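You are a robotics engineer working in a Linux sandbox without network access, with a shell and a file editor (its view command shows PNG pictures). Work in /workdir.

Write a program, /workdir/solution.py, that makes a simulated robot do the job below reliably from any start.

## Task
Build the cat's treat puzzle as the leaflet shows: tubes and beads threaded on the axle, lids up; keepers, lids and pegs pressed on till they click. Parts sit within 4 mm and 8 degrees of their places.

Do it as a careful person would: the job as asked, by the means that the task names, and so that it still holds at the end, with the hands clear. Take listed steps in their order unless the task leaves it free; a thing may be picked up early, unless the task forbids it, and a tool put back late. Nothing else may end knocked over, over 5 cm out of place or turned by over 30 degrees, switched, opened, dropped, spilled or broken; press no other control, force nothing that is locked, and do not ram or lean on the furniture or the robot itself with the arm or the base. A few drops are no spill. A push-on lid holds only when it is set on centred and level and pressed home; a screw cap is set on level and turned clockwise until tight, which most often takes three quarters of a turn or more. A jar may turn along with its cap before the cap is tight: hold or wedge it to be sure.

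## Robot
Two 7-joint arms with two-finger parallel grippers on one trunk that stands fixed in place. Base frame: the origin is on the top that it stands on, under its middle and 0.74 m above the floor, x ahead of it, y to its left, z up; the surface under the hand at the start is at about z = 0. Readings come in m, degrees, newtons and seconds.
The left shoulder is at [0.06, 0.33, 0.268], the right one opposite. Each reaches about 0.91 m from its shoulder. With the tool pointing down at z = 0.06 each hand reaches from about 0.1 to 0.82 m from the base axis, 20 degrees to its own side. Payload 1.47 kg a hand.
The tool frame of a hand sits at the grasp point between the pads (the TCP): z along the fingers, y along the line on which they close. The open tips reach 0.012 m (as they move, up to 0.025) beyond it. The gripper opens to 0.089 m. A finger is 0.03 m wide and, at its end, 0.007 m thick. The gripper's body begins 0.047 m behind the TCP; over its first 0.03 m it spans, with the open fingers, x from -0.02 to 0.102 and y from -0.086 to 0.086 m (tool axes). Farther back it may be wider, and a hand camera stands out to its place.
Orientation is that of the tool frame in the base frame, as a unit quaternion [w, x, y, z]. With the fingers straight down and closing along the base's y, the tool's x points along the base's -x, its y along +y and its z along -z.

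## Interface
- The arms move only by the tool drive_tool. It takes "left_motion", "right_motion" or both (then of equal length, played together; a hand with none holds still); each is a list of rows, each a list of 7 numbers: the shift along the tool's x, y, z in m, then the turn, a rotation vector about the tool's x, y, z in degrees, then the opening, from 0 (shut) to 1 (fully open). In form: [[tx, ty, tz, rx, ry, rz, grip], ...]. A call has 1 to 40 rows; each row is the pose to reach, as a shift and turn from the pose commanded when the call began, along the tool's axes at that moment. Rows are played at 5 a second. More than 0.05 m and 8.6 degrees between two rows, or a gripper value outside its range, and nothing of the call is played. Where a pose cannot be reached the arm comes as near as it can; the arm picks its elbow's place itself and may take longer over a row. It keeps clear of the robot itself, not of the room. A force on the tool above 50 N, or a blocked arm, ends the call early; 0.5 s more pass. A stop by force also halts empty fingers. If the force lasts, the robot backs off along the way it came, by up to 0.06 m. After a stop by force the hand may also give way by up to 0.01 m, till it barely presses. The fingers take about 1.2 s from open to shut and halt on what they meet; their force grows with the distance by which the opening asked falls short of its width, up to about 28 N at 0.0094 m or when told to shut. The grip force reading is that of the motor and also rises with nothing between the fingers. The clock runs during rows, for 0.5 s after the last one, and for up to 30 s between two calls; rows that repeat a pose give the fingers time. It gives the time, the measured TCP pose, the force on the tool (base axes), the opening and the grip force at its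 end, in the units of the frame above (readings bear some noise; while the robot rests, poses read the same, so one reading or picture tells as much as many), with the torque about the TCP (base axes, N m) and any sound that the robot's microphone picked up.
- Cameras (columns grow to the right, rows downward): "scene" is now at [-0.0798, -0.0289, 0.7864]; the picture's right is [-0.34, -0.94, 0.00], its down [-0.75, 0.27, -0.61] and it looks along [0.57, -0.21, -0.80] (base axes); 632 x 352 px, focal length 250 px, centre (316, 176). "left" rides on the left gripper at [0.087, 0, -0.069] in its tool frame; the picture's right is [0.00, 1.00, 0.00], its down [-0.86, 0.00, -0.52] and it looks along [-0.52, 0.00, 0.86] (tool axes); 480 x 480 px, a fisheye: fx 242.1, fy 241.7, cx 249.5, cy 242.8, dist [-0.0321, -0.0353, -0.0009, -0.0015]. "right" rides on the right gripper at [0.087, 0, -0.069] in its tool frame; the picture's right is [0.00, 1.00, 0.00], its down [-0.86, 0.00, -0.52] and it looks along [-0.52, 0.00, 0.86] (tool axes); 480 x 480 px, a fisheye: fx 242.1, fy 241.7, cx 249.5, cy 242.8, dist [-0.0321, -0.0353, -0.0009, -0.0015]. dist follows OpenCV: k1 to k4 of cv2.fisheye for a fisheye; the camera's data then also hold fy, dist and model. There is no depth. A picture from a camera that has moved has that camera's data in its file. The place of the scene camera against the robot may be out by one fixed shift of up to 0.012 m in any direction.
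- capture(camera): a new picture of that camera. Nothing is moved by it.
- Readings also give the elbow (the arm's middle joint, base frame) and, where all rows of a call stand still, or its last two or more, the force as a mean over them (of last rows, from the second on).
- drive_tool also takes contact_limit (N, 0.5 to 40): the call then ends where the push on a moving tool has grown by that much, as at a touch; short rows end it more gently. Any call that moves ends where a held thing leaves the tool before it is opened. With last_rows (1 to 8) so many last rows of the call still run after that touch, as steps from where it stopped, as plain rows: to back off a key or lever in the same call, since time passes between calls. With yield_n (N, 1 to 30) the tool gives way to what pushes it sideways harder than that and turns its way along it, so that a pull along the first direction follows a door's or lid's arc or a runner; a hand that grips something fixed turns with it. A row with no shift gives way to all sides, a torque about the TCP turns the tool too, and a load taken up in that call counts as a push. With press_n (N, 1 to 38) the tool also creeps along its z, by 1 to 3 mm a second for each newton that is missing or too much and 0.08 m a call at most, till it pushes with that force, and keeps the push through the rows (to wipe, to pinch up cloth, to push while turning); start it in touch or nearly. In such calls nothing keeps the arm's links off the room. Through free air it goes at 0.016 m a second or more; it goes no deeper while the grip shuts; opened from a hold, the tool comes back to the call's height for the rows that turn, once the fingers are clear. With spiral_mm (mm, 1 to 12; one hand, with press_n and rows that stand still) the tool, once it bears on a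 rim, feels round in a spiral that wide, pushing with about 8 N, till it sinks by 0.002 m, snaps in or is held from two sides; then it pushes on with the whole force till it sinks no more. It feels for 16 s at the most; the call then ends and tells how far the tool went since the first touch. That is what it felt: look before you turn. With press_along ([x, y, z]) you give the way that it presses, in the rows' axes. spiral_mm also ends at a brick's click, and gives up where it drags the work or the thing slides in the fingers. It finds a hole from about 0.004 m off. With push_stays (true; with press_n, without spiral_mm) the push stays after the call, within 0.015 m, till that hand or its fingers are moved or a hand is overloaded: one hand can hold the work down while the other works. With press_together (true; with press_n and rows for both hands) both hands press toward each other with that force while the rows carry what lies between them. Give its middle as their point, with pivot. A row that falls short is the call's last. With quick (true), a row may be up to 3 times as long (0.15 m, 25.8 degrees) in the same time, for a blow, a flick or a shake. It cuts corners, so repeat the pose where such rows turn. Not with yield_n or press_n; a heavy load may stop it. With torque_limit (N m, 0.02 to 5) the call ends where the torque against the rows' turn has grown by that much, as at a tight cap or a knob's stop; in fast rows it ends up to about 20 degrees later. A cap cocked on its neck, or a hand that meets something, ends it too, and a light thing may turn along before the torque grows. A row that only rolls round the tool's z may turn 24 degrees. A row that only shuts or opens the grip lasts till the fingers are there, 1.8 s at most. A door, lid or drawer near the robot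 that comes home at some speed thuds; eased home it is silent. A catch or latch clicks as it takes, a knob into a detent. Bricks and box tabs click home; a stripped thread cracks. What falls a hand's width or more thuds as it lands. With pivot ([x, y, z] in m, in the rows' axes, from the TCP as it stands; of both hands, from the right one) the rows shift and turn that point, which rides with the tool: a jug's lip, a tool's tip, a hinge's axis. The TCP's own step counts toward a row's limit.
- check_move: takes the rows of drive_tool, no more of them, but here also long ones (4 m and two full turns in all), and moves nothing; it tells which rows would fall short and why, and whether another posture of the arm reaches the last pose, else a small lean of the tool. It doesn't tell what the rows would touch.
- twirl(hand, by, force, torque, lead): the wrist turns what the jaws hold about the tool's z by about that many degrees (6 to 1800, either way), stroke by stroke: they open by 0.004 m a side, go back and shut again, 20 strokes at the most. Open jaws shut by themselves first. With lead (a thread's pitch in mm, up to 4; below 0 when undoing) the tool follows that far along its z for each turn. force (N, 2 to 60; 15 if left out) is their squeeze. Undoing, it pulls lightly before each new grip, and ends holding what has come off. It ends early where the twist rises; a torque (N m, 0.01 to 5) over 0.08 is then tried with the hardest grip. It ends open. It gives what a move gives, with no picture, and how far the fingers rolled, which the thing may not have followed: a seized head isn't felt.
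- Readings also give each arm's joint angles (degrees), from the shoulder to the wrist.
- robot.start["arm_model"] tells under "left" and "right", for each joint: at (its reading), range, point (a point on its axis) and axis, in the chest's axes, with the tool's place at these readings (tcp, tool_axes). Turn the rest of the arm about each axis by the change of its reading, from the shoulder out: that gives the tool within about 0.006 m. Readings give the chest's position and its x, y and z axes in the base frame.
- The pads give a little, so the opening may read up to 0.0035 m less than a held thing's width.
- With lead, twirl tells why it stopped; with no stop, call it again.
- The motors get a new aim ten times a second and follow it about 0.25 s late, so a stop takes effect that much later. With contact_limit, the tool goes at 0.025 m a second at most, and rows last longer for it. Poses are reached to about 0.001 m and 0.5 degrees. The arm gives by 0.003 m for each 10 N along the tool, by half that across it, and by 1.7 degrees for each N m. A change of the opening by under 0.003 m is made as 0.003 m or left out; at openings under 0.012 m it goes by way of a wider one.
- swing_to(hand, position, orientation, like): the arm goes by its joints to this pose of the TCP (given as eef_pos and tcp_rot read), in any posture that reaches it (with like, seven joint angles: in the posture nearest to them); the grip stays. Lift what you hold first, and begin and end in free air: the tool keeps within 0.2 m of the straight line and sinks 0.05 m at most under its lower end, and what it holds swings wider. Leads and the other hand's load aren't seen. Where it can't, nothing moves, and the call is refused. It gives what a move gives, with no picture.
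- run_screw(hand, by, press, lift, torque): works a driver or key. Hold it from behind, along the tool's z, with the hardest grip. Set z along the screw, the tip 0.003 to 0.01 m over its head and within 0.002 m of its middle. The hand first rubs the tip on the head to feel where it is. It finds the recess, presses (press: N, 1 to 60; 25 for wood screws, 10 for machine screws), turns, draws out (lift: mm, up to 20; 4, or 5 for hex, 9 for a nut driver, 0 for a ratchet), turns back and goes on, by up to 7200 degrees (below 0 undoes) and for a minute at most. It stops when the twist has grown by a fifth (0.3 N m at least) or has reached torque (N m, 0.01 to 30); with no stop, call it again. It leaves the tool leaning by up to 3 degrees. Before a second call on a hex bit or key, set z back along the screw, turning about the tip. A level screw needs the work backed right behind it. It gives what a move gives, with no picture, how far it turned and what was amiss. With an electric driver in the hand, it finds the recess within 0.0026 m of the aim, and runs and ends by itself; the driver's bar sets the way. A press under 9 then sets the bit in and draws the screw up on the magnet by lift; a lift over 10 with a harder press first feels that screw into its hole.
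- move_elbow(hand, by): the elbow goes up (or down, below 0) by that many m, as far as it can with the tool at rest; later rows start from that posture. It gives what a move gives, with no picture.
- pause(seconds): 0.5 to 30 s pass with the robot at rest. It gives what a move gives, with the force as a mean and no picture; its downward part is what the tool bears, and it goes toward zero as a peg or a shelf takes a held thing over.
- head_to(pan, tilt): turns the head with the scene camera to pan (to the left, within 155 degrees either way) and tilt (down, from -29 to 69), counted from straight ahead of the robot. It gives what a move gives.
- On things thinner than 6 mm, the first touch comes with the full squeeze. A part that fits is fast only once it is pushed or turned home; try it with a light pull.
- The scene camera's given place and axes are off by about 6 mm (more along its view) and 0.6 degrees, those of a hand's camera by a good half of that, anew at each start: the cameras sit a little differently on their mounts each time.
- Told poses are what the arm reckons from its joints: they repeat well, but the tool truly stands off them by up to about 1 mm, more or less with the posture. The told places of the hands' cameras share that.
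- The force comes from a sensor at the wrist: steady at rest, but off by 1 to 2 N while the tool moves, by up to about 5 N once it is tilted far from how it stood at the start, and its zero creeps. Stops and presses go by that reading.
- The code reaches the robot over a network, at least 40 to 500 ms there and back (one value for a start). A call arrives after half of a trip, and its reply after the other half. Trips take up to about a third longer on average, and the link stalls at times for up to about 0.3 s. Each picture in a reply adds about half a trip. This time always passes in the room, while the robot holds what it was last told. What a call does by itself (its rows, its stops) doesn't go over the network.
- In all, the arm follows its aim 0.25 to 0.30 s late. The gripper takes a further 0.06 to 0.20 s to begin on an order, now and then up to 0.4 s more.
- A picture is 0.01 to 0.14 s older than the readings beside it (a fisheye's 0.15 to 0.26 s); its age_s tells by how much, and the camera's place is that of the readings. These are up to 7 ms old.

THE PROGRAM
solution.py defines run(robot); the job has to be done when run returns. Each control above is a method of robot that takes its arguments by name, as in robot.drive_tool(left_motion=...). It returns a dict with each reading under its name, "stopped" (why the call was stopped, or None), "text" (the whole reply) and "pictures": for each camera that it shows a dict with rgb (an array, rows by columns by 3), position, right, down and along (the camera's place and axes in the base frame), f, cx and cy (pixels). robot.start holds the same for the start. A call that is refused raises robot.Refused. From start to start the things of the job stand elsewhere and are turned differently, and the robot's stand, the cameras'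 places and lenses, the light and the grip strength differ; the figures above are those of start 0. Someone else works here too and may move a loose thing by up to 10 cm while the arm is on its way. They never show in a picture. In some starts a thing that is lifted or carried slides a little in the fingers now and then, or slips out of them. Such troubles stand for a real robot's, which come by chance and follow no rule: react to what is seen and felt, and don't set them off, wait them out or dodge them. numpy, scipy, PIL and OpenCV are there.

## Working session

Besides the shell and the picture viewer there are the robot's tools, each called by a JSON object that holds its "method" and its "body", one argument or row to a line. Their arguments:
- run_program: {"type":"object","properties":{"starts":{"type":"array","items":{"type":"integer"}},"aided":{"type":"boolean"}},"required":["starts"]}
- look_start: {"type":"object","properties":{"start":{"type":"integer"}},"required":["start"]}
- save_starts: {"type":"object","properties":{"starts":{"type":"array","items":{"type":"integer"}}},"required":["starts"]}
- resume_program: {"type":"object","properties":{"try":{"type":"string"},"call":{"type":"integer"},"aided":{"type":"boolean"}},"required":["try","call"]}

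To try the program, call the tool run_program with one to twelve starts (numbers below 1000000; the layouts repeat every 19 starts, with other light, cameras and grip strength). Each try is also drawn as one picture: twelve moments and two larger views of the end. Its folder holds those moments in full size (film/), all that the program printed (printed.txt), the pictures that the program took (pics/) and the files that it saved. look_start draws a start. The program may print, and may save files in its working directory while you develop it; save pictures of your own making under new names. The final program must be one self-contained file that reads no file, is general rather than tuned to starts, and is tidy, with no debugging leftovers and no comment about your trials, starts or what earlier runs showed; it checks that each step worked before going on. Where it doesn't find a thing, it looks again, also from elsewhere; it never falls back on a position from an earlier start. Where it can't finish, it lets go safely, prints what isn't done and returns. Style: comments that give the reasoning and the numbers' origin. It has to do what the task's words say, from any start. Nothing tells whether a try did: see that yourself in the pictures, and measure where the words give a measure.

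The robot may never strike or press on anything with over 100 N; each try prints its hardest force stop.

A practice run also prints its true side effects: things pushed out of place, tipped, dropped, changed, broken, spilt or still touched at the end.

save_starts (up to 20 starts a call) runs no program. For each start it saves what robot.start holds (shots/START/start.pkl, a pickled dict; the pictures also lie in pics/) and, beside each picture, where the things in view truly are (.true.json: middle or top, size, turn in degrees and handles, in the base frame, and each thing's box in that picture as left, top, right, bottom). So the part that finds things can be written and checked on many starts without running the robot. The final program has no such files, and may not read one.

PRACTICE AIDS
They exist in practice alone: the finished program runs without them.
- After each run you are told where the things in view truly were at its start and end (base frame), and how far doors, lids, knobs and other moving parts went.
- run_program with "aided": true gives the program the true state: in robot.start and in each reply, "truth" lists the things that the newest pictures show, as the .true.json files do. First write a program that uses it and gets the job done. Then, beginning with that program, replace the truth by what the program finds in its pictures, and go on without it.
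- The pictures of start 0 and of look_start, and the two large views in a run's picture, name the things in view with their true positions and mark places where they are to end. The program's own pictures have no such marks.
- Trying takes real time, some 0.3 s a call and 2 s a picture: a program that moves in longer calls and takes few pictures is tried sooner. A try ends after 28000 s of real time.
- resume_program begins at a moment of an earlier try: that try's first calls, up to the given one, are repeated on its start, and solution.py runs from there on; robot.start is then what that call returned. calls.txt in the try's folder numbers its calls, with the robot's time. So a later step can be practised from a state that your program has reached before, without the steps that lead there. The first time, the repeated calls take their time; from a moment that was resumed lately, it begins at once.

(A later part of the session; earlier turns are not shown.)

```bash
cd /workdir/dev; sed -n 395,560p job.py
```

```text
        thing.known = False
        raise Mishap(f"the {part.name} is not where it seemed to be, or out of reach")

    def close_on(self, hand, thing, pose):
        part, opening = thing.part, hand.opening
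        thing.known = False
        hand.move(pose.shifted((hand.pose.p[2] - pose.p[2] - 0.015) * Z))
        met = hand.touch(pose, step=0.005) > 0.003
        if not met:
            hand.grip(0)
            if isinstance(part, Makeshift) and hand.width > 0.006:
                part.width = hand.width
        if met or abs(hand.width - part.width) > 0.004:
            hand.grip(opening)
            thing.snags += list(hand.pose * fingertips(opening + 0.007))
            raise Mishap(f"the fingers met something beside the {part.name}, or didn't close on it")
        # The fingers centre the part between them and square it up. An upright's sides differ by its pocket.
        yaw = heading(hand.pose)
        if (part.period == 360 or part is UPRIGHT) and abs(wrap(thing.pose.yaw - yaw)) > 90:
            yaw += 180
        held = hand.pose.inverse() * standing(thing.pose.p, yaw)
        hand.load, hand.in_hand = thing, Pose(held.p * (1, 0, 1), held.R)
        hand.held_width, hand.clicked = hand.width, False
        thing.known, thing.snags = True, []
        if not thing.seat:
            thing.taken_from = hand.pose * hand.in_hand

    def clear_out(self, thing):
        """Move a thing that lies askew or hemmed in to a free level place, by the best hold that has room."""
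        around = {hand: self.surroundings(hand, thing) for hand in self.free_hands(thing)}
        parts = [Makeshift(thing.part, thing.pose, thing.pose.yaw + by) for by in range(0, 180, 15)]
        options = [(cost, part, hold) for part in parts if part.width < 0.065 for cost, hold in part.rated_holds()]
        # The hand's shape is drawn up to 2 mm too large, so even that much overlap is worth a careful try.
        plan = -0.002, None
        for _, part, hold in sorted(options, key=lambda option: option[0]):
            for hand, points in around.items():
                pose, opening = part.pose * hold, part.width + 0.009
                if plan[0] <= 0.003 and self.clearance(hand_shape(opening), [pose], points) > plan[0]:
                    room = self.room(hand, pose, opening, part.width, points)
                    plan = max(plan, (room, hand, part, hold), key=lambda plan: plan[0])
        if not plan[1]:
            thing.known, thing.snags = False, []
            raise Mishap(f"the fingers don't get at the {thing.part.name}")
        _, hand, thing.part, hold = plan
        thing.pose = thing.part.pose
        self.pick(hand, thing, [hold])
        thing.taken_from = self.free_spot(hand)
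        self.set_down(hand, thing.taken_from)
        self.make_sure(thing)

    def make_sure(self, thing):
        self.examine(thing)
        if not thing.known:
            raise Mishap(f"the {thing.part.name} didn't stay as it was set down")

    def take_by(self, hand, thing, holds):
        """Pick thing up by one of the holds. If none is free, it is first moved, by whichever hand gets at it."""
        room = self.grasp(hand, thing, holds)[0]
        if room < 0.003:
            for carrier in self.free_hands(thing):
                plain = thing.holds(0, (0, -15, -30, -40))
                if self.grasp(carrier, thing, plain)[0] > 0.003:
                    self.pick(carrier, thing, plain)
                    self.set_down(carrier, self.free_spot(carrier, (hand, holds[0])))
                    break
            else:
                if room < 0:
                    self.clear_out(thing)
                    raise Mishap(f"the {thing.part.name} had to be moved first")
        self.pick(hand, thing, holds)

    def stand_up(self, thing):
        """Find thing if it is lost, and if it has fallen over, bring it back on its foot by quarter turns.
        Lying, its ends may look alike, so the look afterwards may well find it on its head."""
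        self.find_again(thing)
        if thing.askew:
            self.clear_out(thing)
        hand = None
        for _ in range(6):
            part = thing.part
            if not part.righted:
                return
            # What barely stands is not to be moved about: it goes where the same hand can turn it on at once.
            hand = hand if hand and part.lean else self.free_hands(thing)[0]
            self.take_by(hand, thing, part.turning_holds())
            thing.part, hand.in_hand = part.righted, hand.in_hand * part.tip
            takers = [(hand, thing.part.turning_holds()[0])] if thing.part.lean else []
            thing.taken_from = self.free_spot(hand, *takers)
            self.set_down(hand, thing.taken_from)
            if not thing.part.righted:
                self.make_sure(thing)
        raise Mishap(f"the {thing.part.name} doesn't stay on its foot")

    def take(self, hand, thing, towards, pitches=None):
        self.stand_up(thing)
        self.take_by(hand, thing, thing.holds(towards, pitches))

    @staticmethod
    def upright_slide(view, pose):
        """An upright's outline is much the same at any height in the fingers. But along the edges of the face
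        that the camera sees, the dark fingers show down to where its top is, less 2 mm for the slanting view."""
        x = 20 * np.sign((pose.inverse() * view.eye.p)[0])
        lines = np.array([[(x, y, z) for z in range(130, 70, -1)] for y in (-6.8, 6.8, 0)]) * MM
        white = whiteness(view.sample(view.project(pose * lines)))
        return max(np.flatnonzero(white[:2].min(0) < white[2, -1] - 1), default=0) * MM

    def check_load(self, hand, view):
        """A load may slide down in the fingers; believe it where that fits the picture clearly better.
        A tall one has to be set down and taken afresh if it fits nowhere or hangs by its last 12 mm,
        and so has the threaded axle if it can have touched the ground."""
        load, overlap = hand.load, hand.overlap()
        least = self.upright_slide(view, load.pose) if load.part is UPRIGHT else 0
        frame = standing(hand.pose.p, heading(hand.pose))
        fits = [refine(load.part.patches, [view], load.pose.shifted(-drop * Z), (0.3, 0.3, 0.5, 0, 0.5, 0), frame, (3, 2))
                for drop in np.arange(least, max(overlap, least + 0.001), 0.002)]
        pose, match = likeliest(fits)
        if match < max(0.3, 0.1 + 1.1 * fits[0][1]):
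            pose, match = load.pose.shifted(-least * Z), fits[0][1]
        slid = load.pose.p[2] - pose.p[2] > (0.012 if load is self.train else overlap - 0.012)
        askew = load.part.height > 0.04 and overlap > 0.01 and (match < 0.3 or slid)
        load.pose = load.pose.shifted((0.008 - overlap) * Z) if askew else pose
        hand.in_hand = hand.pose.inverse() * load.pose
        if askew:
            if load.part is UPRIGHT:
                load.taken_from = self.free_spot(hand)
            raise Mishap(f"the {load.part.name} has slid in the fingers")

    def holding(self, hand, pose):
        """The hand's pose that puts its load at pose."""
        return pose * hand.in_hand.inverse()

    def let_go(self, hand, spare=0.018):
        rise, hand.load = hand.overlap() + 0.03, None
        hand.grip(hand.width + spare)
        hand.move(hand.pose.shifted(rise * Z), step=0.02)

    def set_down(self, hand, pose):
        """By feel, since the load may hang higher or lower in the fingers than it is taken to."""
        leant = pose * Pose(R=turn(Y, hand.load.part.lean))
        self.travel(hand, self.holding(hand, leant).shifted(0.04 * Z))
        hand.touch(self.holding(hand, leant).shifted(-0.05 * Z))
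        hand.load.pose = Pose([*hand.load.pose.p[:2], pose.p[2]], pose.R)
        self.let_go(hand)

    def free_spot(self, hand, *takers):
        """The nearest place with 15 mm of room for the load, for the hand that sets it down,
        and for the takers: (hand, hold) pairs that are to pick it up there."""
        thing, users = hand.load, [(hand, hand.in_hand.inverse()), *takers]
        points, width = self.clutter(hand, thing), max(thing.part.width, hand.width)
        best = -np.inf, thing.taken_from
        for spot in sorted(self.spots, key=lambda spot: np.linalg.norm(spot - thing.pose.p)):
            poses = [standing(spot, yaw) for yaw in range(0, 360, 20)]
            for pose in sorted(poses, key=lambda pose: sum(abs(user.roll(pose * hold)) ** 2 for user, hold in users)):
                room = self.clearance(thing.part.solids, [pose, pose.shifted(0.04 * Z)], points)
                for user, hold in users:
                    if room > best[0]:
                        room = min(room, self.room(user, pose * hold, width + 0.018, width, points))
                if room > 0.015:
                    return pose
                best = max(best, (room, pose), key=lambda option: option[0])
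        return best[1]

    # ------------------------------------------------------------ fitting parts to the base

    def carry_over(self, seat, gap):
        """Bring the right hand's load to gap above its seat, wherever the base is by then."""
```

```bash
cd /workdir/dev; sed -n 1,120p parts.py; sed -n 205,245p parts.py
```

```text
# ---------------------------------------------------------------- the kit
# Sizes in mm, as measured on the parts. A part's origin is the middle of its foot, z up; the fingers close along y.

TOP, MAT, PLATE_TOP = LEVELS = 0.0, 0.008, 0.015
WOOD, TEAL = tint(26, 20, 0.15, 0.3), tint(175, 22, 0.12, 0.28)


class Part:
    """A kind of part in one way of resting. It looks the same when turned by period degrees (0: by any angle).
    The fingers hold it width wide, with the TCP at pinch (or as low as their tips allow) and at one of the pitches.
    It is seen by its patches, or by those in aslant when it leans."""

    def __init__(self, name, solids, patches, width=0, pinch=(0, 0, 0), pitches=(0, -15, -30), period=180):
        self.name, self.solids, self.patches, self.period = name, solids, patches, period
        self.width, self.pinch, self.pitches = width * MM, np.array(pinch) * MM, pitches
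        self.skin = thinned(np.vstack([solid.skin for solid in solids]), 0.004)
        self.height = max(solid.corners[:, 2].max() for solid in solids)
        self.kind, self.attitudes, self.aslant = self, [self], patches
        self.righted, self.tip, self.lean = None, None, 0

    def turned(self, R):
        """The part turned by R, and its old frame in the new one."""
        corners = np.vstack([solid.corners for solid in self.solids]) @ R.T
        tip = Pose(-corners.min(0) - np.ptp(corners, axis=0) * (0.5, 0.5, 0), R)
        return [solid.moved(tip) for solid in self.solids], tip

    def tipped(self, width, yaw=0, by=90, patches=None, period=360, **grip):
        """The part fallen over: turned by yaw, then tipped towards x. Tipping it back about y rights it."""
        solids, tip = self.turned(turn(Y, by) @ turn(Z, yaw))
        part = Part(self.name, solids, patches or [Patch(solids, self.patches[0].colour)], width, period=period, **grip)
        part.kind, part.righted, part.tip = self.kind, self, tip
        self.kind.attitudes.append(part)
        return part

    def find(self, views, around, radius, count, leaning):
        """Parts that rest this way at about the height of around, level or perhaps leaning on something,
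        in pictures from two sides: their poses and matches."""
        shapes = [standing(around[2] * Z, yaw) for yaw in range(0, self.period or 1, 15)]
        spin, found = 20 if self.period else 0, []

        def level(pose, z):
            return refine(self.patches, views, standing([*pose.p[:2], z], pose.yaw), (3, 3, 0, 0, 0, spin), reaches=(4, 2))
        for guess in search(self.patches[0], views, around, radius, shapes, count) + [Pose(around)]:
            pose, match = likeliest(refine(self.patches, views, standing(guess.p, guess.yaw + by), (4, 4, 5, 0, 0, spin))
                                    for by in range(0, self.period or 1, 20))
            fits = [level(pose, self.ground(views, pose))]
            if leaning and match > 0.25 and fits[0][1] < 0.85:
                middle = Pose(pose * self.patches[0].middle)
                leans = [np.eye(3)] + [turn(turn(Z, way) @ X, 25) for way in range(0, 360, 60)]
                pose, match = likeliest(refine(self.aslant, views, middle * Pose(R=lean) * middle.inverse() * pose,
                                               (4, 4, 6, 12, 12, spin), reaches=(7, 4, 3, 2)) for lean in leans)
                pose = pose.shifted(max(TOP - (pose * self.skin)[:, 2].min(), 0) * Z)
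                # Three more unknowns fit anything somewhat better, so that has to be by a good margin.
                fits += [(pose, match - 0.1), level(pose, min(LEVELS, key=lambda z: abs(z - pose.p[2])))]
            found.append(likeliest(fits))
        return found

    def ground(self, views, pose):
        """The height of what lies under it, told by the colour 5 mm around it."""
        a = np.radians(np.arange(0, 360, 10))
        ring = np.c_[np.cos(a), np.sin(a), 0 * a]
        ring *= np.minimum(self.skin.max(0) + 0.005, 0.07) / abs(ring).max(1)[:, None]
        colours = []
        for view in views:
            hidden = [solid.blocks(pose.inverse() * view.eye.p, ring) for solid in self.solids]
            colours += list(view.sample(view.project(standing([*pose.p[:2], MAT], pose.yaw) * ring))[~np.any(hidden, 0)])
        colours = np.array(colours or [(0, 0, 0)], np.float32)
        return TOP if WOOD(colours).mean() > 0.7 else PLATE_TOP if TEAL(colours).mean() > 0.5 else MAT

    def ledges(self, views, pose):
        """Points on the mats within 7 cm of it: what no view shows as wood, where it isn't in the way itself."""
        line = np.arange(-0.07, 0.071, 0.004)
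        places = np.stack(np.broadcast_arrays(pose.p[0] + line[:, None], pose.p[1] + line, MAT), -1)
        back, wood, seen = pose.inverse(), False, False
        for view in views:
            hidden = [solid.blocks(back * view.eye.p, back * places.reshape(-1, 3)) for solid in self.solids]
            free = cv2.dilate(np.any(hidden, 0).reshape(places.shape[:2]).astype(np.uint8), np.ones((3, 3))) == 0
            wood, seen = wood | free & (WOOD(view.sample(view.project(places))) > 0.3), seen | free
        return list(places[cv2.morphologyEx((seen & ~wood).astype(np.uint8), cv2.MORPH_OPEN, np.ones((3, 3))) > 0])

    def check(self, view, pose):
        """A resting part's pose and match in a picture from close by. The hand looks along a tube's hubs,
        which then don't stand out from it, so nothing tells how that is turned."""
        spin = 4 if self.period and self not in TUBES else 0
        return refine(self.patches, [view], pose, (4, 4, 0, 0, 0, spin), reaches=(9, 4, 2))

    def clear_of_floor(self, hold):
        """A pose of the hand in the part's frame, raised until the fingertips are 1.5 mm above the floor."""
        return hold.shifted(max(0, 0.0015 - (hold * fingertips(self.width))[:, 2].min()) * Z)

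    def hold(self, yaw, pitch):
        return self.clear_of_floor(tool(turn(Z, yaw if self.period < 360 else 0) @ self.pinch, yaw, pitch))

    def turning_holds(self):
        """Holds for righting it. Near the top the hand can lean by 30 degrees to the camera's side and by 70 to the
        other; so it takes the part leaning one way and sets it down leaning the other."""
        holds = [self.tip * self.clear_of_floor(self.tip.inverse() * self.hold(0, pitch)) for pitch in (30, 20)]
        return [standing((0, 0, 0), yaw) * hold for hold in holds for yaw in range(0, 360, self.period or 30)]


class Makeshift(Part):
    """A part just as it lies, for fingers that close on it across yaw."""

    def __init__(self, part, pose, yaw):
        solids, tip = part.turned(turn(Z, -yaw) @ pose.R)
        patches = [Patch([solid.moved(tip) for solid in patch.solids], patch.colour) for patch in part.aslant]
        super().__init__(part.name, solids, patches, period=360)
        self.kind, self.pose = part.kind, pose * tip.inverse()
        self.width = 2 * max(solid.corners[:, 1].max() for solid in solids)

    def rated_holds(self):
        """Holds in which both pads reach 3 mm past its widest spots, and those lie about opposite each other.
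        Each comes with a cost: for that skew, and for being shallow, off its middle or leaning."""
        points = np.vstack([solid.skin for solid in self.solids])
        spots = [points[side * points[:, 1] > self.width / 2 - 0.0006] for side in (-1, 1)]
        tips, deepest = fingertips(self.width), max(0.0015, self.height - 0.04)
        reach = max(points[:, 0].max() / MM - 10, 11)
        asides = np.linspace(-reach, reach, 2 * round(reach / 7) + 1)
BEAD = plain("bead", [lathe([(0, 9.2), (19, 9.2)])], tint(1, 12, 0.28, 0.44),
             width=18.4, pinch=(-7, 0, 0), pitches=(-45,), period=0)
CUP = plain("cup", [lathe([(0, 21.2), (6, 21.2)]), lathe([(6, 21.2), (34.5, 28)])], pinkness,
            width=55.5, pinch=(0, 0, 31), period=0)
ORANGE, GREEN, PURPLE = (plain(name + " tube", tube(), colour, width=40, pinch=(0, 0, 60)) for name, colour in
                         (("orange", orangeness), ("green", tint(95, 28, 0.28, 0.44)), ("purple", purpleness)))
TUBES = {GREEN: 0, ORANGE: -1, PURPLE: 1}
TRAIN = Train()
AXLE = Rod(15, pinch=(-114, 0, 15), pitches=(-30,))
STRAY_AXLE = Rod(5)
STRAY_AXLE.kind = AXLE
AXLE.attitudes.append(STRAY_AXLE)
# What stays on the mats: the uprights' holders and the axle's cradles.
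STANDS = {UPRIGHT: [box((-24, 24), (-12, 12), (0, 15))], AXLE: [box((x - 5, x + 5), (-9, 9), (0, 18)) for x in (-70, 70)]}

# The ways in which a part may come to rest when it is dropped.
for _tube in TUBES:
    _tube.tipped(56, yaw=90, pinch=(20.4, 0, 20))
PEG.tipped(21)
CUP.tipped(55.5, by=79, pinch=(14, 0, 27)).tipped(55.5, by=101, period=0)
# On its edge, a lid is within some 2 degrees of falling on its heavy top, so it is set down leaning the other way.
EDGEWISE_LID = LID.tipped(46)
EDGEWISE_LID.lean = -2
EDGEWISE_LID.tipped(46, period=180, patches=[
    LID.patches[0], Patch([disc(2, (x, 0, 6), 4.6) for x in (-8.7, 8.7)], darkness)])
for _lid in LID.attitudes:
    _lid.aslant = [Patch(_lid.solids, whiteness)] + _lid.patches[1:]
KEEPER.tipped(22.6, yaw=90)
UPRIGHT.tipped(16, pinch=(36, 0, 20))
# Down in the gap between the base and a mat, its sides are black with shade and only its face shows.
UPRIGHT.tipped(40, yaw=90, pinch=(36, 0, 0), patches=[Patch([box((-64, 64), (-20, 20), (14.5, 16))], whiteness)])
# On their heads, these two have the outline that they have on their feet; only a look at their tops tells.
UPENDED = {KEEPER: KEEPER.tipped(47).tipped(47, period=180),
           UPRIGHT: UPRIGHT.tipped(40, yaw=90, pinch=(36, 0, 0)).tipped(40, period=180, pinch=(0, 0, 100))}
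for _part in UPENDED:
    _part.attitudes.remove(UPENDED[_part])
# A bead on its side is threaded as it lies.
LYING_BEAD = BEAD.tipped(18.4, period=180, pinch=(-7, 0, 0))
LYING_BEAD.righted = None

# A frame at the axle's free end, x pointing back along it.
```

```bash
cd /workdir/dev; sed -n 50,330p motion.py
```

```text
OPEN_FINGERS = Patch([box((-13.6, 15.3), (side * 44.35, side * 52), (-26, 10)) for side in (-1, 1)], darkness, lit=-10)
CAMERA_AND_WRIST = [box((35, 102), (-30, 30), (-110, -47)), box((-30, 35), (-55, 55), (-110, -75)),
                    lathe([(-240, 48), (-110, 48)])]


class Hand:
    def __init__(self, robot, side, rest):
        self.robot, self.side, self.rest = robot, side, rest
        self.model = robot.start["arm_model"][side]
        self.chest = np.array(robot.start["chest position"])
        self.shoulder = self.chest + self.model["point"][1]
        self.mount, self.zeros = np.zeros(6), np.zeros(7)
        self.balance = colour_balance(robot.start["pictures"][side]["rgb"])
        self.load, self.in_hand, self.held_width, self.clicked = None, None, 0, False
        self.read(robot.start)
        self.opening = min(self.width, FULL_OPENING)
        self.aim = self.pose

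    def read(self, reply):
        w, *xyz = reply[self.side + "_tcp_rot"]
        told = Pose(reply[self.side + "_eef_pos"], Rotation.from_quat([*xyz, w]).as_matrix())
        self.joints = np.array(reply[self.side + "_joint angles"])
        self.pose = self.correction(self.joints) * told
        self.force = np.array(reply[self.side + "_wrist_force"])
        self.width = reply[self.side + "_gripper_width"]
        self.elbow = np.array(reply[self.side + "_elbow"])
        # Passing over the shoulder can leave its first and third joints half a turn round, near the first one's stop.
        self.twisted = abs(self.joints[2]) > 80
        self.reply = reply
        self.clicked |= reply.get("heard") == "snap"
        if self.load:
            self.load.pose = self.pose * self.in_hand
            # The pads give by up to 3.5 mm, so only fingers that have closed further have lost the part.
            if self.width < self.held_width - 0.0055 or "left the tool" in (reply["stopped"] or ""):
                lost, self.load = self.load, None
                lost.known = False
                raise Mishap(f"the {lost.part.name} slipped out of the fingers")
        return reply

    def shape(self, opening=None):
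        return hand_shape(opening or max(self.width, self.opening)) + CAMERA_AND_WRIST

    def overlap(self):
        """How far the load's top stands above the fingertips, and so how far it could slide without dropping."""
        return self.load.skin[:, 2].max() - (self.pose * fingertips(self.width))[:, 2].min()

    def calm(self):
        """The arm creeps on after a move, and a picture is up to 0.26 s older than the place it is given."""
        self.read(self.robot.pause(seconds=0.7))

    def picture(self):
        picture = self.robot.capture(camera=self.side)["pictures"][self.side]
        view = View(picture, self.pose, self.mount, self.balance, self.correction(self.joints).R)
        view.screens.append((hand_shape(self.width), self.pose, [OPEN_FINGERS]))
        return view

    def kinematics(self, joints):
        """The tool's pose, and each joint's point and axis, at these joint angles."""
        chain, points, axes = Pose(self.chest), [], []
        for point, axis, by in zip(self.model["point"], self.model["axis"], joints - self.model["at"]):
            points.append(chain * point)
            axes.append(chain.R @ axis)
            spin = turn(unit(np.array(axis)), by)
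            chain = chain * Pose(point - spin @ point, spin)
        hand = Pose(self.model["tcp"], nearest_rotation(np.array(self.model["tool_axes"]).T))
        return chain * hand, np.array(points), np.array(axes)

    def correction(self, joints):
        """From the pose that the arm reckons at these joint angles to the true one, as its joints' zeros are off."""
        return self.kinematics(joints + self.zeros)[0] * self.kinematics(joints)[0].inverse()

    def elbow_up(self, goal):
        """Joint angles for goal with the elbow high (third joint straight), and how far they miss it."""
        joints = np.array([0.0, 10, 0, 90, 0, 80, 0])
        low, high = np.array(self.model["range"]).T
        moving = [0, 1, 3, 4, 5, 6]
        for _ in range(60):
            pose, points, axes = self.kinematics(joints)
            miss = np.r_[goal.p - pose.p, 0.3 * Rotation.from_matrix(goal.R @ pose.R.T).as_rotvec()]
            if np.linalg.norm(miss) < 1e-4:
                break
            rates = np.r_[np.cross(axes, pose.p - points).T, 0.3 * axes.T][:, moving]
            step = np.linalg.solve(rates.T @ rates + 2e-4 * np.eye(6), rates.T @ miss)
            joints[moving] += np.degrees(step) * min(1, 0.3 / abs(step).max())
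            joints[:6] = np.clip(joints, low, high)[:6]
        return joints, np.linalg.norm(miss)

    def reaches(self, goal, roll=160):
        """With 15 mm to spare, and short of the ends of the elbow's and the wrist's ranges.
        Stretched any further, the upper arm would come down on the easel."""
        joints, miss = self.elbow_up(goal.shifted(0.015 * unit((goal.p - self.shoulder) * (1, 1, 0))))
        return miss < 5e-4 and 45 < joints[3] < 170 and abs(joints[6]) < roll

    def at_ease(self, goal):
        """In reach and with the wrist bent: to get past a straight wrist, the arm swings its elbow far down."""
        return self.reaches(goal) and self.elbow_up(goal)[0][5] > 10

    def wrist_room(self, goal, points):
        """The sixth joint's housing stands off the tool's axis: about 190 mm long and 100 thick."""
        _, joints, axes = self.kinematics(self.elbow_up(goal)[0])
        housing = joints[5] + np.outer((-0.045, 0, 0.045), axes[5])
        return np.linalg.norm(points - housing[:, None], axis=-1).min() - 0.05

    def nearest(self, pose):
        """pose, drawn towards the middle of the arm's range until it is in reach."""
        for _ in range(20):
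            if self.reaches(pose, roll=np.inf):
                break
            pose = pose.shifted(0.02 * unit((self.shoulder + 0.4 * X - pose.p) * (1, 1, 0)))
        return pose

    def outwards(self, p):
        """The direction in which the arm reaches out to p."""
        x, y, _ = p - self.shoulder
        return np.degrees(np.arctan2(y, x))

    def roll(self, pose):
        return wrap(heading(pose) - self.outwards(pose.p))

    def bearing(self, pose):
        """The heading, counted so that it never jumps within the wrist's range."""
        return self.outwards(pose.p) + self.roll(pose)

    def path(self, start, goal, step):
        """Poses on a straight line. The hand turns about the vertical, which keeps a load upright. Where its pitch
        changes anyway, it rolls about itself instead, which keeps the wrist from swinging out of reach."""
        by = self.bearing(goal) - self.bearing(start)
        lean = Rotation.from_matrix(goal.R @ start.R.T @ turn(Z, -by)).as_rotvec(degrees=True)
        if np.linalg.norm(lean) < 10:
            def turned(k):
                return turn(Z, by * (k - 1)) @ turn(lean, k) @ turn(Z, by) @ start.R
        else:
            lean = Rotation.from_matrix(goal.R @ turn(Z, by) @ start.R.T).as_rotvec(degrees=True)

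            def turned(k):
                return turn(lean, k) @ start.R @ turn(Z, -by * k)
        swept = Rotation.from_matrix([turned(k + 0.01) @ turned(k).T for k in (0, 0.5, 1)]).magnitude().max() / 0.01
        count = int(max(1, np.ceil(np.linalg.norm(goal.p - start.p) / step), np.ceil(np.degrees(swept) / 8)))
        return [Pose(start.p + (goal.p - start.p) * k, turned(k)) for k in np.arange(1, count + 1) / count]

    def drive(self, poses, **options):
        rows = [self.aim.inverse() * pose for pose in poses]
        rows = [[*row.p, *Rotation.from_matrix(row.R).as_rotvec(degrees=True), self.opening / FULL_OPENING] for row in rows]
        self.aim = poses[-1]
        return self.read(self.robot.drive_tool(**{self.side + "_motion": np.array(rows).tolist()}, **options))

    def follow(self, stations, step=None, **feeling):
        """Through free air; returns whether the hand got to the last of the stations.
        The elbow sinks as the hand turns, so it is brought up again after every 70 degrees."""
        step = step or (0.03 if self.load else 0.045)
        poses = [self.pose]
        for station in stations:
            poses += self.path(poses[-1], station, step)
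        turned = np.cumsum(Rotation.from_matrix([a.R.T @ b.R for a, b in zip(poses, poses[1:])]).magnitude())
        stages = np.degrees(turned) // 70 + np.arange(len(turned)) // 40
        self.aim = self.pose
        for stage in np.unique(stages):
            if stage:
                self.raise_elbow()
            if self.drive(list(compress(poses[1:], stages == stage)), **feeling)["stopped"]:
                self.raise_elbow()
                if feeling:
                    return False
                raise Mishap(f"the {self.side} arm was stopped on its way")
        return self.is_at(stations[-1], 0.006)

    def is_at(self, goal, within):
        """A turn counts by how far it moves the wrist, 0.12 m away."""
        miss = self.pose.inverse() * goal
        return max(np.linalg.norm(miss.p), 0.12 * Rotation.from_matrix(miss.R).magnitude()) < within

    def move(self, *goals, step=None):
        """Each goal is held for a row, so that no corner is cut."""
        if not self.follow([goal for goal in goals for _ in range(2)], step):
            raise Mishap(f"the {self.side} arm fell short")

    def touch(self, goal, step=0.003):
        """Slowly towards goal. Returns how far short of it the hand met something."""
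        self.aim = self.pose
        way = unit(goal.p - self.pose.p)
        # All of it has to fit into one call's 40 rows.
        step = max(step, np.linalg.norm(goal.p - self.pose.p) / 38)
        self.drive(self.path(self.pose, goal, step) + [goal], contact_limit=4)
        self.aim = self.pose
        return (goal.p - self.pose.p) @ way

    def steer(self, aim):
        """A step in touch with something, where the arm stays behind its aim. The last rows give a mean force."""
        self.drive(self.path(self.aim, aim, 0.004) + [aim] * 2)

    def grip(self, opening):
        self.opening = opening
        self.drive([self.aim] * 2)

    def swing(self, goal):
        x, y, z, w = Rotation.from_matrix(goal.R).as_quat()
        self.read(self.robot.swing_to(hand=self.side, position=goal.p.tolist(), orientation=[w, x, y, z],
                                      like=self.elbow_up(goal)[0].tolist()))
        self.aim = self.pose

    def straighten(self):
        """Back to the posture with the elbow high. The hand strays on the way, so this is done well above everything."""
        x, y, z = self.pose.p
        high = self.nearest(Pose((max(x, 0.48), y, 0.33), self.pose.R))
        self.follow([self.pose.shifted(max(0.3 - z, 0) * Z), high])
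        self.swing(high)

    def raise_elbow(self):
        """Left to itself the elbow sinks sideways, which makes the arm soft and brings it near the easel."""
        sunk = self.kinematics(self.elbow_up(self.pose)[0])[1][3, 2] - self.elbow[2]
        if sunk > 0.02:
            self.read(self.robot.move_elbow(hand=self.side, by=float(sunk)))
```

```bash
cd /workdir/dev; grep -n -A4 "^LID" parts.py; cat hk.py; cat hook.py; cat mk.sh; sed -n 330,400p motion.py; ls ../runs | tail -12
```

```text
201:LID = Part("lid", [lathe([(0, 23), (13, 23)])],
202-           [Patch([lathe([(11.8, 23), (13, 23)])], whiteness),
203-            Patch([disc(2, (x, 0, 13), 4.6) for x in (-8.7, 8.7)], darkness)], width=46)
204-PEG = plain("peg", [lathe([(0, 9.85), (12, 10.45), (30, 9.5), (44, 6.4)])], tint(49, 13, 0.42, 0.58), width=21, period=0)
205-BEAD = plain("bead", [lathe([(0, 9.2), (19, 9.2)])], tint(1, 12, 0.28, 0.44),
ROLL=[0.003,0.02]
def hook(j):
    import time; t0=time.time()
    lid=min(j.loose(LID),key=lambda t:t.pose.p[0]); res=[]; hand=j.left; spot=standing((lid.home.p[0],lid.home.p[1]-0.008,MAT),-80)
    def see():
        hand.calm(); hand.picture(); t=min([t for t in _S['truth'] if t['name']=='tube lid'],key=lambda t:np.linalg.norm(np.array(t['centre'])-spot.p)); return t.get('tilt',0),np.array(t['centre'])
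    def quarter(c,bias,press=0,drag=0):
        lid.part=part=LID.attitudes[2]; lid.pose=standing((*c[:2],MAT),100); q=lid.pose*part.turning_holds()[0]; hand.opening=0.064
        j.travel(hand,q.shifted(0.045*Z)); j.close_on(hand,lid,q)
        lid.part,hand.in_hand=part.righted,hand.in_hand*part.tip
        j.touch_down(hand,spot*Pose(R=turn(Y,bias)))
        if press: hand.steer(hand.aim.shifted(-press*Z)); hand.steer(hand.aim.shifted(-drag*spot.R[:,0])); hand.steer(hand.pose)
        j.let_go(hand); return see()
    tilt,c=0,lid.pose.p; todo=list(TRIALS)
    while todo and _S['calls']<CAP and time.time()-t0<900:
      try:
        if tilt<30: tilt,c=quarter(c,-10)
        elif tilt<150:
            hand.grip(0); q=tool((*c[:2],MAT+0.04+0.024),-80); j.travel(hand,q.shifted(-0.028*spot.R[:,0]+0.03*Z)); hand.move(q.shifted(-0.028*spot.R[:,0]),q.shifted(-0.01*spot.R[:,0]),q.shifted(-0.01*spot.R[:,0]+0.05*Z),step=0.01); hand.grip(0.07); tilt,c=see()
        else: t=todo.pop(0); tilt,c=quarter(c,*t); res.append(f'{t}:{tilt}'); log('RESULT',t,tilt,c)
      except Mishap as e: log('!!',e); hand.load=None; hand.grip(0.07); hand.move(hand.pose.shifted(0.05*Z)); tilt,c=see()
    print(*res)
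HOOK_AT=STOP_AT=6; CAP=420
TRIALS=[(0,),(2,),(4,),(-2,),(-10,0.005,0.02),(-10,0.008,0.02),(2,),(4,),(6,),(0,),(-10,0.003,0.02),(2,)]
HOOK_AT=6
def hook(j):
    h=j.right
    j.travel(h,tool([0.47,-0.25,0.26],0,45)); j.look(h); h.move(tool([0.40,-0.17,0.22],0,35)); j.look(h); h.move(tool([0.5,-0.3,0.28],0,0))
#!/bin/bash
# mk.sh [extra files]: dev build
cd /workdir/dev; cat core.py parts.py motion.py job.py dbg.py "$@" > ../solution.py; python -m py_compile ../solution.py && python -m pyflakes ../solution.py 2>/dev/null | head; wc -l ../solution.py
065_start1008
065_start1009
065_start1010
065_start1011
066_start1000
066_start1007
068_start1000
068_start1007
069_start1000
070_start1000
070_start1001
070_start1007
```

```bash
cd /workdir/dev; sed -n 1,222p job.py
```

```text
# ---------------------------------------------------------------- the job

# Where the hands search: the middle of the top, and its right and left thirds with the parts that lie there.
MIDDLE = np.array([0.53, -0.2, PLATE_TOP])
RIGHT_SIDE, RIGHT_KIT = np.array([0.54, -0.56, MAT]), [UPRIGHT] * 2 + [KEEPER] * 2 + [PEG] * 4 + [BEAD] * 2 + [CUP]
LEFT_SIDE, LEFT_KIT = np.array([0.55, 0.13, MAT]), [AXLE, PURPLE, GREEN, ORANGE] + [LID] * 3
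# Bare wood that both hands reach, between the left mat and the robot.
BARE = np.array([0.29, 0.18, TOP])
TOUR = [np.array([x, y, MAT]) for x in (0.48, 0.66) for y in (-0.6, -0.33, -0.06, 0.2)] + [BARE]
# Distance, yaw and pitch of the views of the base from which each camera's mount is worked out.
CALIBRATION = {"right": [(0.28, 0, -25), (0.25, 90, -15), (0.2, 45, 15), (0.25, -80, -15), (0.18, 0, -20)],
               "left": [(0.28, 0, -20), (0.28, 80, 0), (0.2, 20, -10), (0.27, -100, -31), (0.25, -50, -35)]}
# Offsets in steps for feeling round an opening that was missed: the aim itself, then two rings.
FEEL = np.array([(0, 0)] + [(r * np.cos(a), r * np.sin(a)) for r in (1, 2) for a in np.arange(6 * r) * np.pi / (3 * r)])


class Thing:
    """One of the kit's parts. home is where it was first found, seat its place on the base once it is there.
    snags are points beside it that the fingers have to keep clear of, as seen or felt."""

    def __init__(self, part, pose):
        self.part, self.pose, self.known, self.snags = part, pose, False, []
        self.home = self.seat = self.taken_from = None

    @property
    def skin(self):
        return self.pose * self.part.skin

    @property
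    def spot(self):
        """The place under its middle, no lower than a mat."""
        skin = self.skin
        return np.r_[(skin.min(0) + skin.max(0))[:2] / 2, max(skin[:, 2].min(), MAT)]

    @property
    def askew(self):
        return self.pose.tilt > 3 or min(abs(self.pose.p[2] - z) for z in LEVELS) > 0.003

    def holds(self, towards, pitches=None):
        """The hand's poses for taking it, in its own frame: first those at the first pitch and a heading near towards."""
        pitches = pitches or self.part.pitches
        options = sorted((abs(wrap(self.pose.yaw + yaw - towards)) + 4 * abs(pitch - pitches[0]), yaw, pitch)
                         for yaw in range(0, 360, min(self.part.period, 180) or 15) for pitch in pitches)
        return [self.part.hold(yaw, pitch) for _, yaw, pitch in options]


class Job:
    def __init__(self, robot):
        self.left = Hand(robot, "left", tool((0.42, 0.52, 0.3), 0))
        self.right = Hand(robot, "right", tool((0.48, -0.52, 0.28), 0))
        self.base = Thing(BASE, Pose(MIDDLE))
        self.train = Thing(TRAIN, Pose(BARE))
        self.kit = [Thing(part, Pose(RIGHT_SIDE)) for part in RIGHT_KIT]
        self.kit += [Thing(part, Pose(LEFT_SIDE)) for part in LEFT_KIT] + [self.train]
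        self.threaded, self.tube_places = [], {}
        self.axle = self.loose(AXLE)[0]
        self.bench, self.spots = None, []
        # The left corner of the easel's foot; until it is measured, as far out as it could be.
        self.easel = 0.37, 0.06

    def loose(self, part):
        return [thing for thing in self.kit if thing.part.kind is part and not thing.seat and thing not in self.threaded]

    def other(self, hand):
        return self.left if hand is self.right else self.right

    def free_hands(self, thing):
        """The empty hands, the one nearer to thing first."""
        return sorted((hand for hand in (self.right, self.left) if not hand.load),
                      key=lambda hand: np.linalg.norm(hand.shoulder - thing.pose.p))

    # ------------------------------------------------------------ getting about

    def clutter(self, hand, without):
        """Points on the known things and their stands, on the other hand if it has to stay,
        and on the leaflet's easel and the basin that stand before the robot."""
        other = self.other(hand)
        # The easel leans back by 25 degrees and may stand askew by 7.
        points = [[(min(self.easel[0] + 0.12 * along, 0.37) - 0.46 * z, self.easel[1] - along, z)
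                   for along in np.arange(0, 0.52, 0.02) for z in np.arange(0, 0.29, 0.02)],
                  [(0.36, y, 0.1) for y in np.arange(-0.76, -0.44, 0.02)]]
        points += [thing.skin for thing in [self.base] + self.kit if thing.known and thing is not without]
        points += [thing.home * solid.skin for thing in self.kit if thing.home for solid in STANDS.get(thing.part.kind, ())]
        points += [other.pose * solid.skin for solid in other.shape() if other.load]
        return np.vstack(points)

    def workable(self, p):
        return (0.05 if p[1] > self.easel[1] + 0.02 else self.easel[0] - 0.01) < p[0] < 0.85

    @staticmethod
    def clearance(solids, poses, points):
        near = [pose.inverse() * points[np.linalg.norm(points - pose.p, axis=1) < 0.28] for pose in poses]
        near = np.vstack(near + [[(1, 1, 1)]])
        return min(solid.distance(near).min() for solid in solids)

    def route(self, hand, goal, clear=0.015):
        """Stations on the way to goal, clear above all that lies under it. A load is kept low, so that it can't fall
        far: its way bends round what is tall, and the hand turns early or late. An empty hand goes straight,
        and higher than any part could be that was moved meanwhile."""
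        start, load = hand.pose, hand.load
        chord = (goal.p - start.p) * (1, 1, 0)
        turns = [pose.R for pose in [start] + hand.path(start, goal, np.inf)]
        strides = int(np.linalg.norm(chord) / (0.027 if load else 0.04)) + 1
        count = strides + len(turns) - 1 if load else max(strides + 1, len(turns))
        line, lane = np.linspace(start.p, goal.p, count), 0.01 * np.cross(Z, unit(chord + 1e-9))
        held = hand.in_hand * load.part.skin if load else np.zeros((1, 3))
        body = thinned(np.vstack([solid.skin for solid in hand.shape()] + [held]), 0.01)
        relief = Relief(self.clutter(hand, load), PLATE_TOP)

        def lowest(places, R):
            return relief.depth(places[..., None, :] * (1, 1, 0) + body @ R.T).max(-1) + clear

        def risk(places, R):
            """How far it would fall. Being over another part, or near the top's far edge or the easel, adds to that."""
            beneath = relief.depth(places * (1, 1, 0) + R @ held.mean(0) * (1, 1, 0))
            outlying = np.maximum(abs(places[:, 0] - MIDDLE[0]) - 0.12, 0)
            return lowest(places, R) + (held @ R[2]).min() + 2 * beneath + 2 * outlying

        def stations(places, turned):
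            places = np.vstack([start.p, places[1:-1], goal.p])
            z = np.array([lowest(p, R) for p, R in zip(places, turned)])
            z = np.maximum(z, np.r_[start.p[2], np.zeros(count - 2), goal.p[2]] if load else np.maximum(line[:, 2], 0.18))
            # It climbs at 45 degrees and is up a stride early, as the arm cuts corners.
            gone = np.cumsum(np.linalg.norm(np.diff(places[:, :2], axis=0, prepend=places[:1, :2]), axis=1))
            z = (z - np.maximum(abs(gone - gone[:, None]) - 0.03, 0)).max(1)
            return [Pose([*p[:2], height], R) for p, height, R in zip(places, z, turned)]
        options = [(np.inf, np.zeros(count), [turns[k] for k in np.linspace(0.5, len(turns) - 0.5, count).astype(int)])]
        for lead in np.unique(np.linspace(0, strides - 1, 5).astype(int)) if load else ():
            turned = [turns[k] for k in np.clip(np.arange(count) - lead, 0, len(turns) - 1)]
            lanes = np.arange(-22, 23)[:, None] * lane
            offsets, cost = cheapest_lanes(np.array([risk(p + lanes, R) for p, R in zip(line, turned)]))
            options.append((cost, offsets, turned))
        for _, offsets, turned in sorted(options, key=lambda option: option[0]):
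            way = stations(line + np.convolve(offsets, (0.25, 0.5, 0.25), "full")[1:-1, None] * lane, turned)
            if all(hand.at_ease(pose) for pose in way[2:-2:3]):
                break
        way = stations(np.array([hand.nearest(pose).p for pose in way]), turned)
        return way[:1] + way + way[-1:]

    def carry(self, hand, goal):
        """Slowly and by feel, since a load that slides down in the fingers would be dragged through what lies below.
        After a touch the load is looked at, and goes on higher. Returns the goal, put right for any slide."""
        place = goal * hand.in_hand
        for clear in 0.015, 0.025, 0.04, 0.06:
            goal = self.holding(hand, place)
            if hand.follow(self.route(hand, goal, clear) + [goal] * 2, contact_limit=4):
                return goal
            self.check_load(hand, self.look(hand))
        raise Mishap(f"the {hand.load.part.name} doesn't get to its place")

    def travel(self, hand, goal):
        other = self.other(hand)
        if not other.load and goal is not hand.rest and np.linalg.norm(other.pose.p - other.rest.p) > 0.02:
            self.travel(other, other.rest)
        if hand.twisted and not hand.load:
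            hand.straighten()
        if len(hand.path(hand.pose.shifted((goal.p - hand.pose.p) * Z), goal, 0.02)) > 1:
            if hand.load:
                goal = self.carry(hand, goal)
            elif not hand.follow(self.route(hand, goal)) or hand.twisted:
                hand.straighten()
                if not hand.follow(self.route(hand, goal)):
                    raise Mishap(f"the {hand.side} arm fell short")
        if not hand.is_at(goal, 0.002):
            hand.move(goal)
        hand.raise_elbow()

    def look(self, hand, pose=None):
        if pose:
            self.travel(hand, pose)
        hand.calm()
        view = hand.picture()
        view.screens += [(thing.part.solids, thing.pose, thing.part.patches) for thing in self.kit
                         if thing.known and np.linalg.norm((thing.pose.p - view.eye.p)[:2]) < 0.25]
        return view

    def overlook(self, hand, at, distance):
        """A view from as nearly straight above as the wrist allows, with the fingers wide open and so out of the
        picture's middle. A hand with a load stays turned as it is, or the tubes could slide off the axle."""
        at = np.array([max(at[0], 0.4 if at[1] < self.easel[1] + 0.08 else 0.28), at[1], at[2]])
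        if hand.load:
            pose = hand.nearest(sighting(at, distance, hand.pose.R))
        else:
            poses = [hand.nearest(looking(at, distance, hand.outwards(at), pitch)) for pitch in (OVERHEAD, -20, -10)]
            pose, hand.opening = next(filter(hand.at_ease, poses), poses[-1]), FULL_OPENING
        points = self.clutter(hand, hand.load)
        while pose.p[2] < 0.3 and self.clearance(hand.shape(), [pose], points) < 0.02:
            pose = hand.nearest(pose.shifted(0.02 * Z))
        return self.look(hand, pose)

    # ------------------------------------------------------------ finding things

    def seek_base(self, hand):
        """Its outline can't tell which way round it stands; its sockets are on the side of the robot."""
        shapes = [standing((0, 0, TOP), yaw) for yaw in range(0, 180, 6)]
        for aside, distance in ((0, 0.34), (0.06 * X, 0.38), (0.1 * Y, 0.38), (-0.1 * Y, 0.38)):
            view = self.overlook(hand, self.base.pose.p + aside, distance)
            for guess in search(BASE.patches[0], [view], self.base.pose.p, 0.2, shapes, 2):
                pose, match = refine(BASE.patches, [view], guess, (20, 20, 5, 0, 0, 8), reaches=(12, 5, 2))
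                if match > 0.6:
                    return self.put_base(pose)
        raise Mishap("the base is not to be seen")

    def put_base(self, pose):
        self.base.pose, self.base.known = standing([*pose.p[:2], TOP], pose.yaw), True
        for thing in self.kit:
            if thing.seat:
                thing.pose = self.base.pose * thing.seat

    def check_base(self, hand, view):
        """Bring the base's place up to date. Returns how far it has moved."""
        before = self.base.pose
        pose, match = refine(BASE.patches, [view], before, (5, 5, 0, 0, 0, 3))
        if match < 0.65:
            self.seek_base(hand)
            return np.inf
        self.put_base(pose)
        return np.linalg.norm(self.base.pose * SOCKET - before * SOCKET)

    def calibrate(self, hand):
```

```bash
cd /workdir/dev; sed -n 243,396p job.py; sed -n 940,1010p job.py
```

```text
    def identify(self, thing, views, around, radius, leaning):
        """Take thing to be the best fit whose place no other thing takes up, in the room or in all the pictures.
        Holes that are seen as well count for more than a bare outline that fits a little better."""
        others = [other for other in self.kit if other.known and other is not thing]
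        count = 3 + sum(other.part.kind is thing.part.kind for other in others)

        def vacant(part, pose):
            core = pose * (0.7 * part.skin + 0.3 * part.skin.mean(0))
            for other in others:
                back, solids = other.pose.inverse(), other.part.solids
                sights = [(back * view.eye.p, back * core.mean(0, keepdims=True)) for view in views]
                in_line = all(any(solid.blocks(*sight) for solid in solids) for sight in sights)
                shared = np.any([solid.distance(back * core) < 0 for solid in solids], 0).mean()
                if shared > 0.2 or in_line and other.part.kind is part.kind:
                    return False
            # A scrap of an outline fits anywhere, so most of it has to show in one picture.
            return max(view.shows(core, None).mean() for view in views) > 0.6
        fits = [(match + 0.1 * len(part.patches), part, pose)
                for part in (thing.part.kind.attitudes if thing.home else [thing.part])
                for pose, match in part.find(views, around, radius, count, leaning)
                if match > 0.7 and self.workable(pose.p) and vacant(part, pose)]
        thing.known = bool(fits)
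        if fits:
            _, thing.part, thing.pose = max(fits, key=lambda fitted: fitted[0])
            thing.home = thing.home or thing.pose

    def sweep(self, hand, around):
        """Pairs of views from above, each with its middle: of around from several sides, then all over the top.
        Where something tall stands at around, what was dropped may lie on that."""
        perch = Relief(self.clutter(hand, None), MAT).depth(around * (1, 1, 0))
        around = np.r_[around[:2], MAT]
        tour = sorted(TOUR, key=lambda middle: np.linalg.norm(middle - around))
        pairs = [(around, Y), (around, X), *((middle, X + Y) for middle in tour), (around, X - Y)]
        if perch > 0.05:
            pairs.insert(1, (np.r_[around[:2], perch], Y))
        for middle, way in pairs:
            yield middle, [self.overlook(hand, middle + side * 0.06 * unit(way), 0.33) for side in (-1, 1)]

    def survey(self, hand, around, things):
        for middle, views in self.sweep(hand, around):
            for thing in things:
                if not thing.known:
                    self.identify(thing, views, middle, 0.24, leaning=False)
            if all(thing.known for thing in things):
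                return
        raise Mishap("not found: " + ", ".join(thing.part.name for thing in things if not thing.known))

    def examine(self, thing, leaning=False):
        """Whether it is really there, and which way up, shows only from close by."""
        at, thing.known = thing.spot, True
        views = [self.overlook(self.free_hands(thing)[0], at + side * 0.05 * Y, 0.21) for side in (-1, 1)]
        for view in views:
            view.screens = [screen for screen in view.screens if screen[1] is not thing.pose]
        self.identify(thing, views, at, 0.03, leaning)
        if thing.known and thing.part is KEEPER:
            # The brightness of its top varies by 8 % at most, that of its hollow by 13 % at least.
            top = thing.pose * (np.array(list(product(range(-8, 9, 2), range(-20, 21, 2), [14.5]))) * MM)
            shades = [darkness(view.sample(view.project(top)))[view.shows(top, None)] for view in views]
            if any(len(shade) > 100 and shade.std() > 0.11 for shade in shades):
                thing.part = UPENDED[KEEPER]
        if thing.known:
            thing.snags += thing.part.ledges(views, thing.pose)
        return views

    def track_down(self, thing):
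        """Find a thing that was moved or dropped, however it lies. Returns close views of it."""
        last = thing.part, thing.pose
        for middle, views in self.sweep(self.free_hands(thing)[0], thing.spot):
            self.identify(thing, views, middle, 0.24, leaning=True)
            if thing.known:
                views = self.examine(thing, leaning=True)
            if thing.known:
                return views
        thing.part, thing.pose = last
        raise Mishap(f"not found: {thing.part.name}")

    def find_again(self, first):
        """What moved it may have moved the loose things around it as well, and those would be in the fingers' way."""
        lost = [] if first.known else [first]
        for thing in lost:
            views = self.track_down(thing)
            for other in self.kit:
                near = other.known and other.pose.p[2] < 0.02 and np.linalg.norm(other.pose.p - thing.pose.p) < 0.15
                if near and other not in lost + self.threaded + [self.axle] and not other.seat:
                    pose, match = likeliest(other.part.check(view, other.pose) for view in views)
                    if match < 0.5 or np.linalg.norm(pose.p - other.pose.p) > 0.004:
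                        other.known = False
                        lost.append(other)

    def lay_out_bench(self):
        """The line on which the axle is threaded: its tip at the bench's origin, the rest along x. It runs aslant,
        so that the right wrist stays in front of the easel, and leaves room for the last tube at the top's left edge."""
        view = self.overlook(self.left, BARE, 0.36)
        steps, lanes = np.arange(0, 0.3, 0.002), np.arange(-0.04, 0.041, 0.01)

        def bare(way):
            places = BARE + steps[:, None] * way + lanes[:, None, None] * np.cross(Z, way)
            return np.median(steps[np.argmax(WOOD(view.sample(view.project(places))) < 0.5, axis=1)])
        left, right, ahead = bare(Y), bare(-Y), bare(X)
        if left + right < 0.33 or ahead < 0.05:
            raise Mishap("no room to thread the axle")
        self.bench = standing(BARE + (min(ahead - 0.085, 0.05), left - 0.19, 0), 100)
        end = BARE[1] - right
        foot = np.array([[(x, end - y, TOP) for x in np.arange(0.38, 0.28, -0.002)] for y in (0.01, 0.02, 0.03)])
        white = np.median(whiteness(view.sample(view.project(foot))), 0)
        self.easel = foot[0, np.argmax(white > white.max() - 0.7), 0] + 0.003, end + 0.005
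        # Level places for setting a part down: on the bench, and wherever one stood at first.
        self.spots = [self.bench * (x, y, 0) for x in np.arange(-0.06, 0.13, 0.03) for y in (0, 0.03)]
        self.spots += [thing.home.p for thing in self.kit if thing.home and thing.part not in STANDS]

    # ------------------------------------------------------------ taking and leaving

    def room(self, hand, pose, opening, width, points):
        """How much room the hand has on its way down to pose, and as it closes. A pose that the arm can't take
        at ease has none to spare, and so is a last resort."""
        if not (hand.reaches(pose) and hand.reaches(pose.shifted(0.12 * Z))):
            return -np.inf
        return min(self.clearance(hand.shape(opening), [pose.shifted(z * Z) for z in np.arange(0, 0.11, 0.02)], points),
                   self.clearance(hand_shape(width), [pose], points) + 0.002,
                   hand.wrist_room(pose, points), np.inf if hand.at_ease(pose) else 0)

    def surroundings(self, hand, thing):
        """The clutter round thing, without the plate or mat that it lies on."""
        points = np.vstack([self.clutter(hand, thing), *thing.snags])
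        return points[points[:, 2] > min(thing.skin[:, 2].min(), PLATE_TOP) + 0.002]

    def grasp(self, hand, thing, holds):
        """Room, hold and opening: the first of the holds that has 3 mm of room, or else the one with the most."""
        points, plans = self.surroundings(hand, thing), []
        for hold in holds:
            for opening in thing.part.width + np.array([0.018, 0.009]):
                plans.append((self.room(hand, thing.pose * hold, opening, thing.part.width, points), hold, opening))
                if plans[-1][0] > 0.003:
                    return plans[-1]
        return max(plans, key=lambda plan: plan[0])

    def pick(self, hand, thing, holds):
        """Hover over thing and look, until it is seen where the hand is about to take it; then close on it."""
        part = thing.part
        for _ in range(3):
            room, hold, hand.opening = self.grasp(hand, thing, holds)
            if room == -np.inf:
                break
            pose = thing.pose * hold
            rise = thing.skin[:, 2].max() + 0.03 - (pose * fingertips(part.width))[:, 2].min()
            seen, match = part.check(self.look(hand, pose.shifted(rise * Z)), thing.pose)
            if match < 0.55:
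                break
            moved, thing.pose = np.linalg.norm(seen.p - thing.pose.p), seen
            if moved < 0.008:
                return self.close_on(hand, thing, seen * hold)
        thing.known = False
        raise Mishap(f"the {part.name} is not where it seemed to be, or out of reach")
        if thing is self.axle and self.threaded:
            # Pushed on until its middle lies between the tubes, it stays balanced on them.
            middle = np.mean([tube.pose.p for tube in self.threaded if tube.part in TUBES], 0)
            hand.move(hand.pose.shifted(self.bench.R[:, 0] * ((middle - thing.pose.p) @ self.bench.R[:, 0])), step=0.004)
            return self.free_axle()
        if thing in self.threaded:
            return self.let_go(hand, spare=0.012)
        if hand.pose.p[2] < 0.22:
            hand.follow([hand.pose.shifted(0.05 * Z)], step=0.01)
        if thing:
            self.set_down(hand, thing.taken_from)
            thing.known = False

    def inspect(self):
        """A last look at the whole puzzle, from before either end of the axle."""
        hand, base = self.right, self.base.pose
        views = [self.look(hand, hand.nearest(looking(base * (x, 0, 0.05), 0.25, base.yaw - 90))) for x in (0.07, -0.07)]
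        self.check_base(hand, views[1])
        for thing in filter(lambda thing: thing.seat and thing is not self.train, self.kit):
            pose, match = likeliest(thing.part.check(view, thing.pose) for view in views)
            if match < 0.3 or np.linalg.norm(pose.p - thing.pose.p) > 0.005:
                raise Mishap(f"the {thing.part.name} doesn't show in its place")

    def retire(self):
        for hand in self.right, self.left:
            self.put_back(hand)
            self.travel(hand, hand.rest)

    def attempt(self, step, *args):
        """Whether the step worked within twenty goes. Each starts with empty hands, but for the axle being threaded.
        A refused call or a fit that breaks down counts as a mishap too, so that the hands always let go safely."""
        for again in range(20):
            try:
                for hand in (self.right, self.left) if again else ():
                    if not (hand.load and hand.load.part is AXLE):
                        self.put_back(hand)
                step(*args)
                return True
            except Exception as mishap:
                print(f"{step.__name__}: {mishap}")
        return False

    def set_out(self, hand, around, things):
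        if not hand.mount.any():
            self.calibrate(hand)
        self.survey(hand, around, things)

    def steps(self):
        """The work in the leaflet's order. The axle is threaded from the purple end, so that orange ends up at its tip."""
        return [("finding the parts on the right", self.set_out, self.right, RIGHT_SIDE, self.kit[:len(RIGHT_KIT)]),
                ("finding the parts on the left", self.set_out, self.left, LEFT_SIDE, self.kit[len(RIGHT_KIT):-1]),
                ("finding room to thread", self.lay_out_bench),
                ("first upright", self.fit_upright),
                ("second upright", self.fit_upright),
                ("purple tube", self.thread_tube, PURPLE, 0.045),
                ("first bead", self.thread_bead),
                ("green tube", self.thread_tube, GREEN, 0.045),
                ("second bead", self.thread_bead),
                ("pushing the axle on", self.advance_axle),
                ("orange tube", self.thread_tube, ORANGE, 0.003),
                ("centring the axle", self.centre_axle),
                ("letting go of the axle", self.free_axle),
                ("hanging the axle", self.hang_axle),
                ("spacing the tubes", self.space_tubes, TUBE_PITCH),
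                ("first keeper", self.fit_keeper, -1),
                ("second keeper", self.fit_keeper, 1),
                *((f"lid on the {part.name}", self.fit_lid, part) for part in (ORANGE, GREEN, PURPLE)),
                *((f"peg {number}", self.fit_peg, stud) for number, stud in enumerate(STUDS, 1)),
                ("cup", self.fit_cup),
                ("finding all parts in their places at the end", self.inspect)]
```

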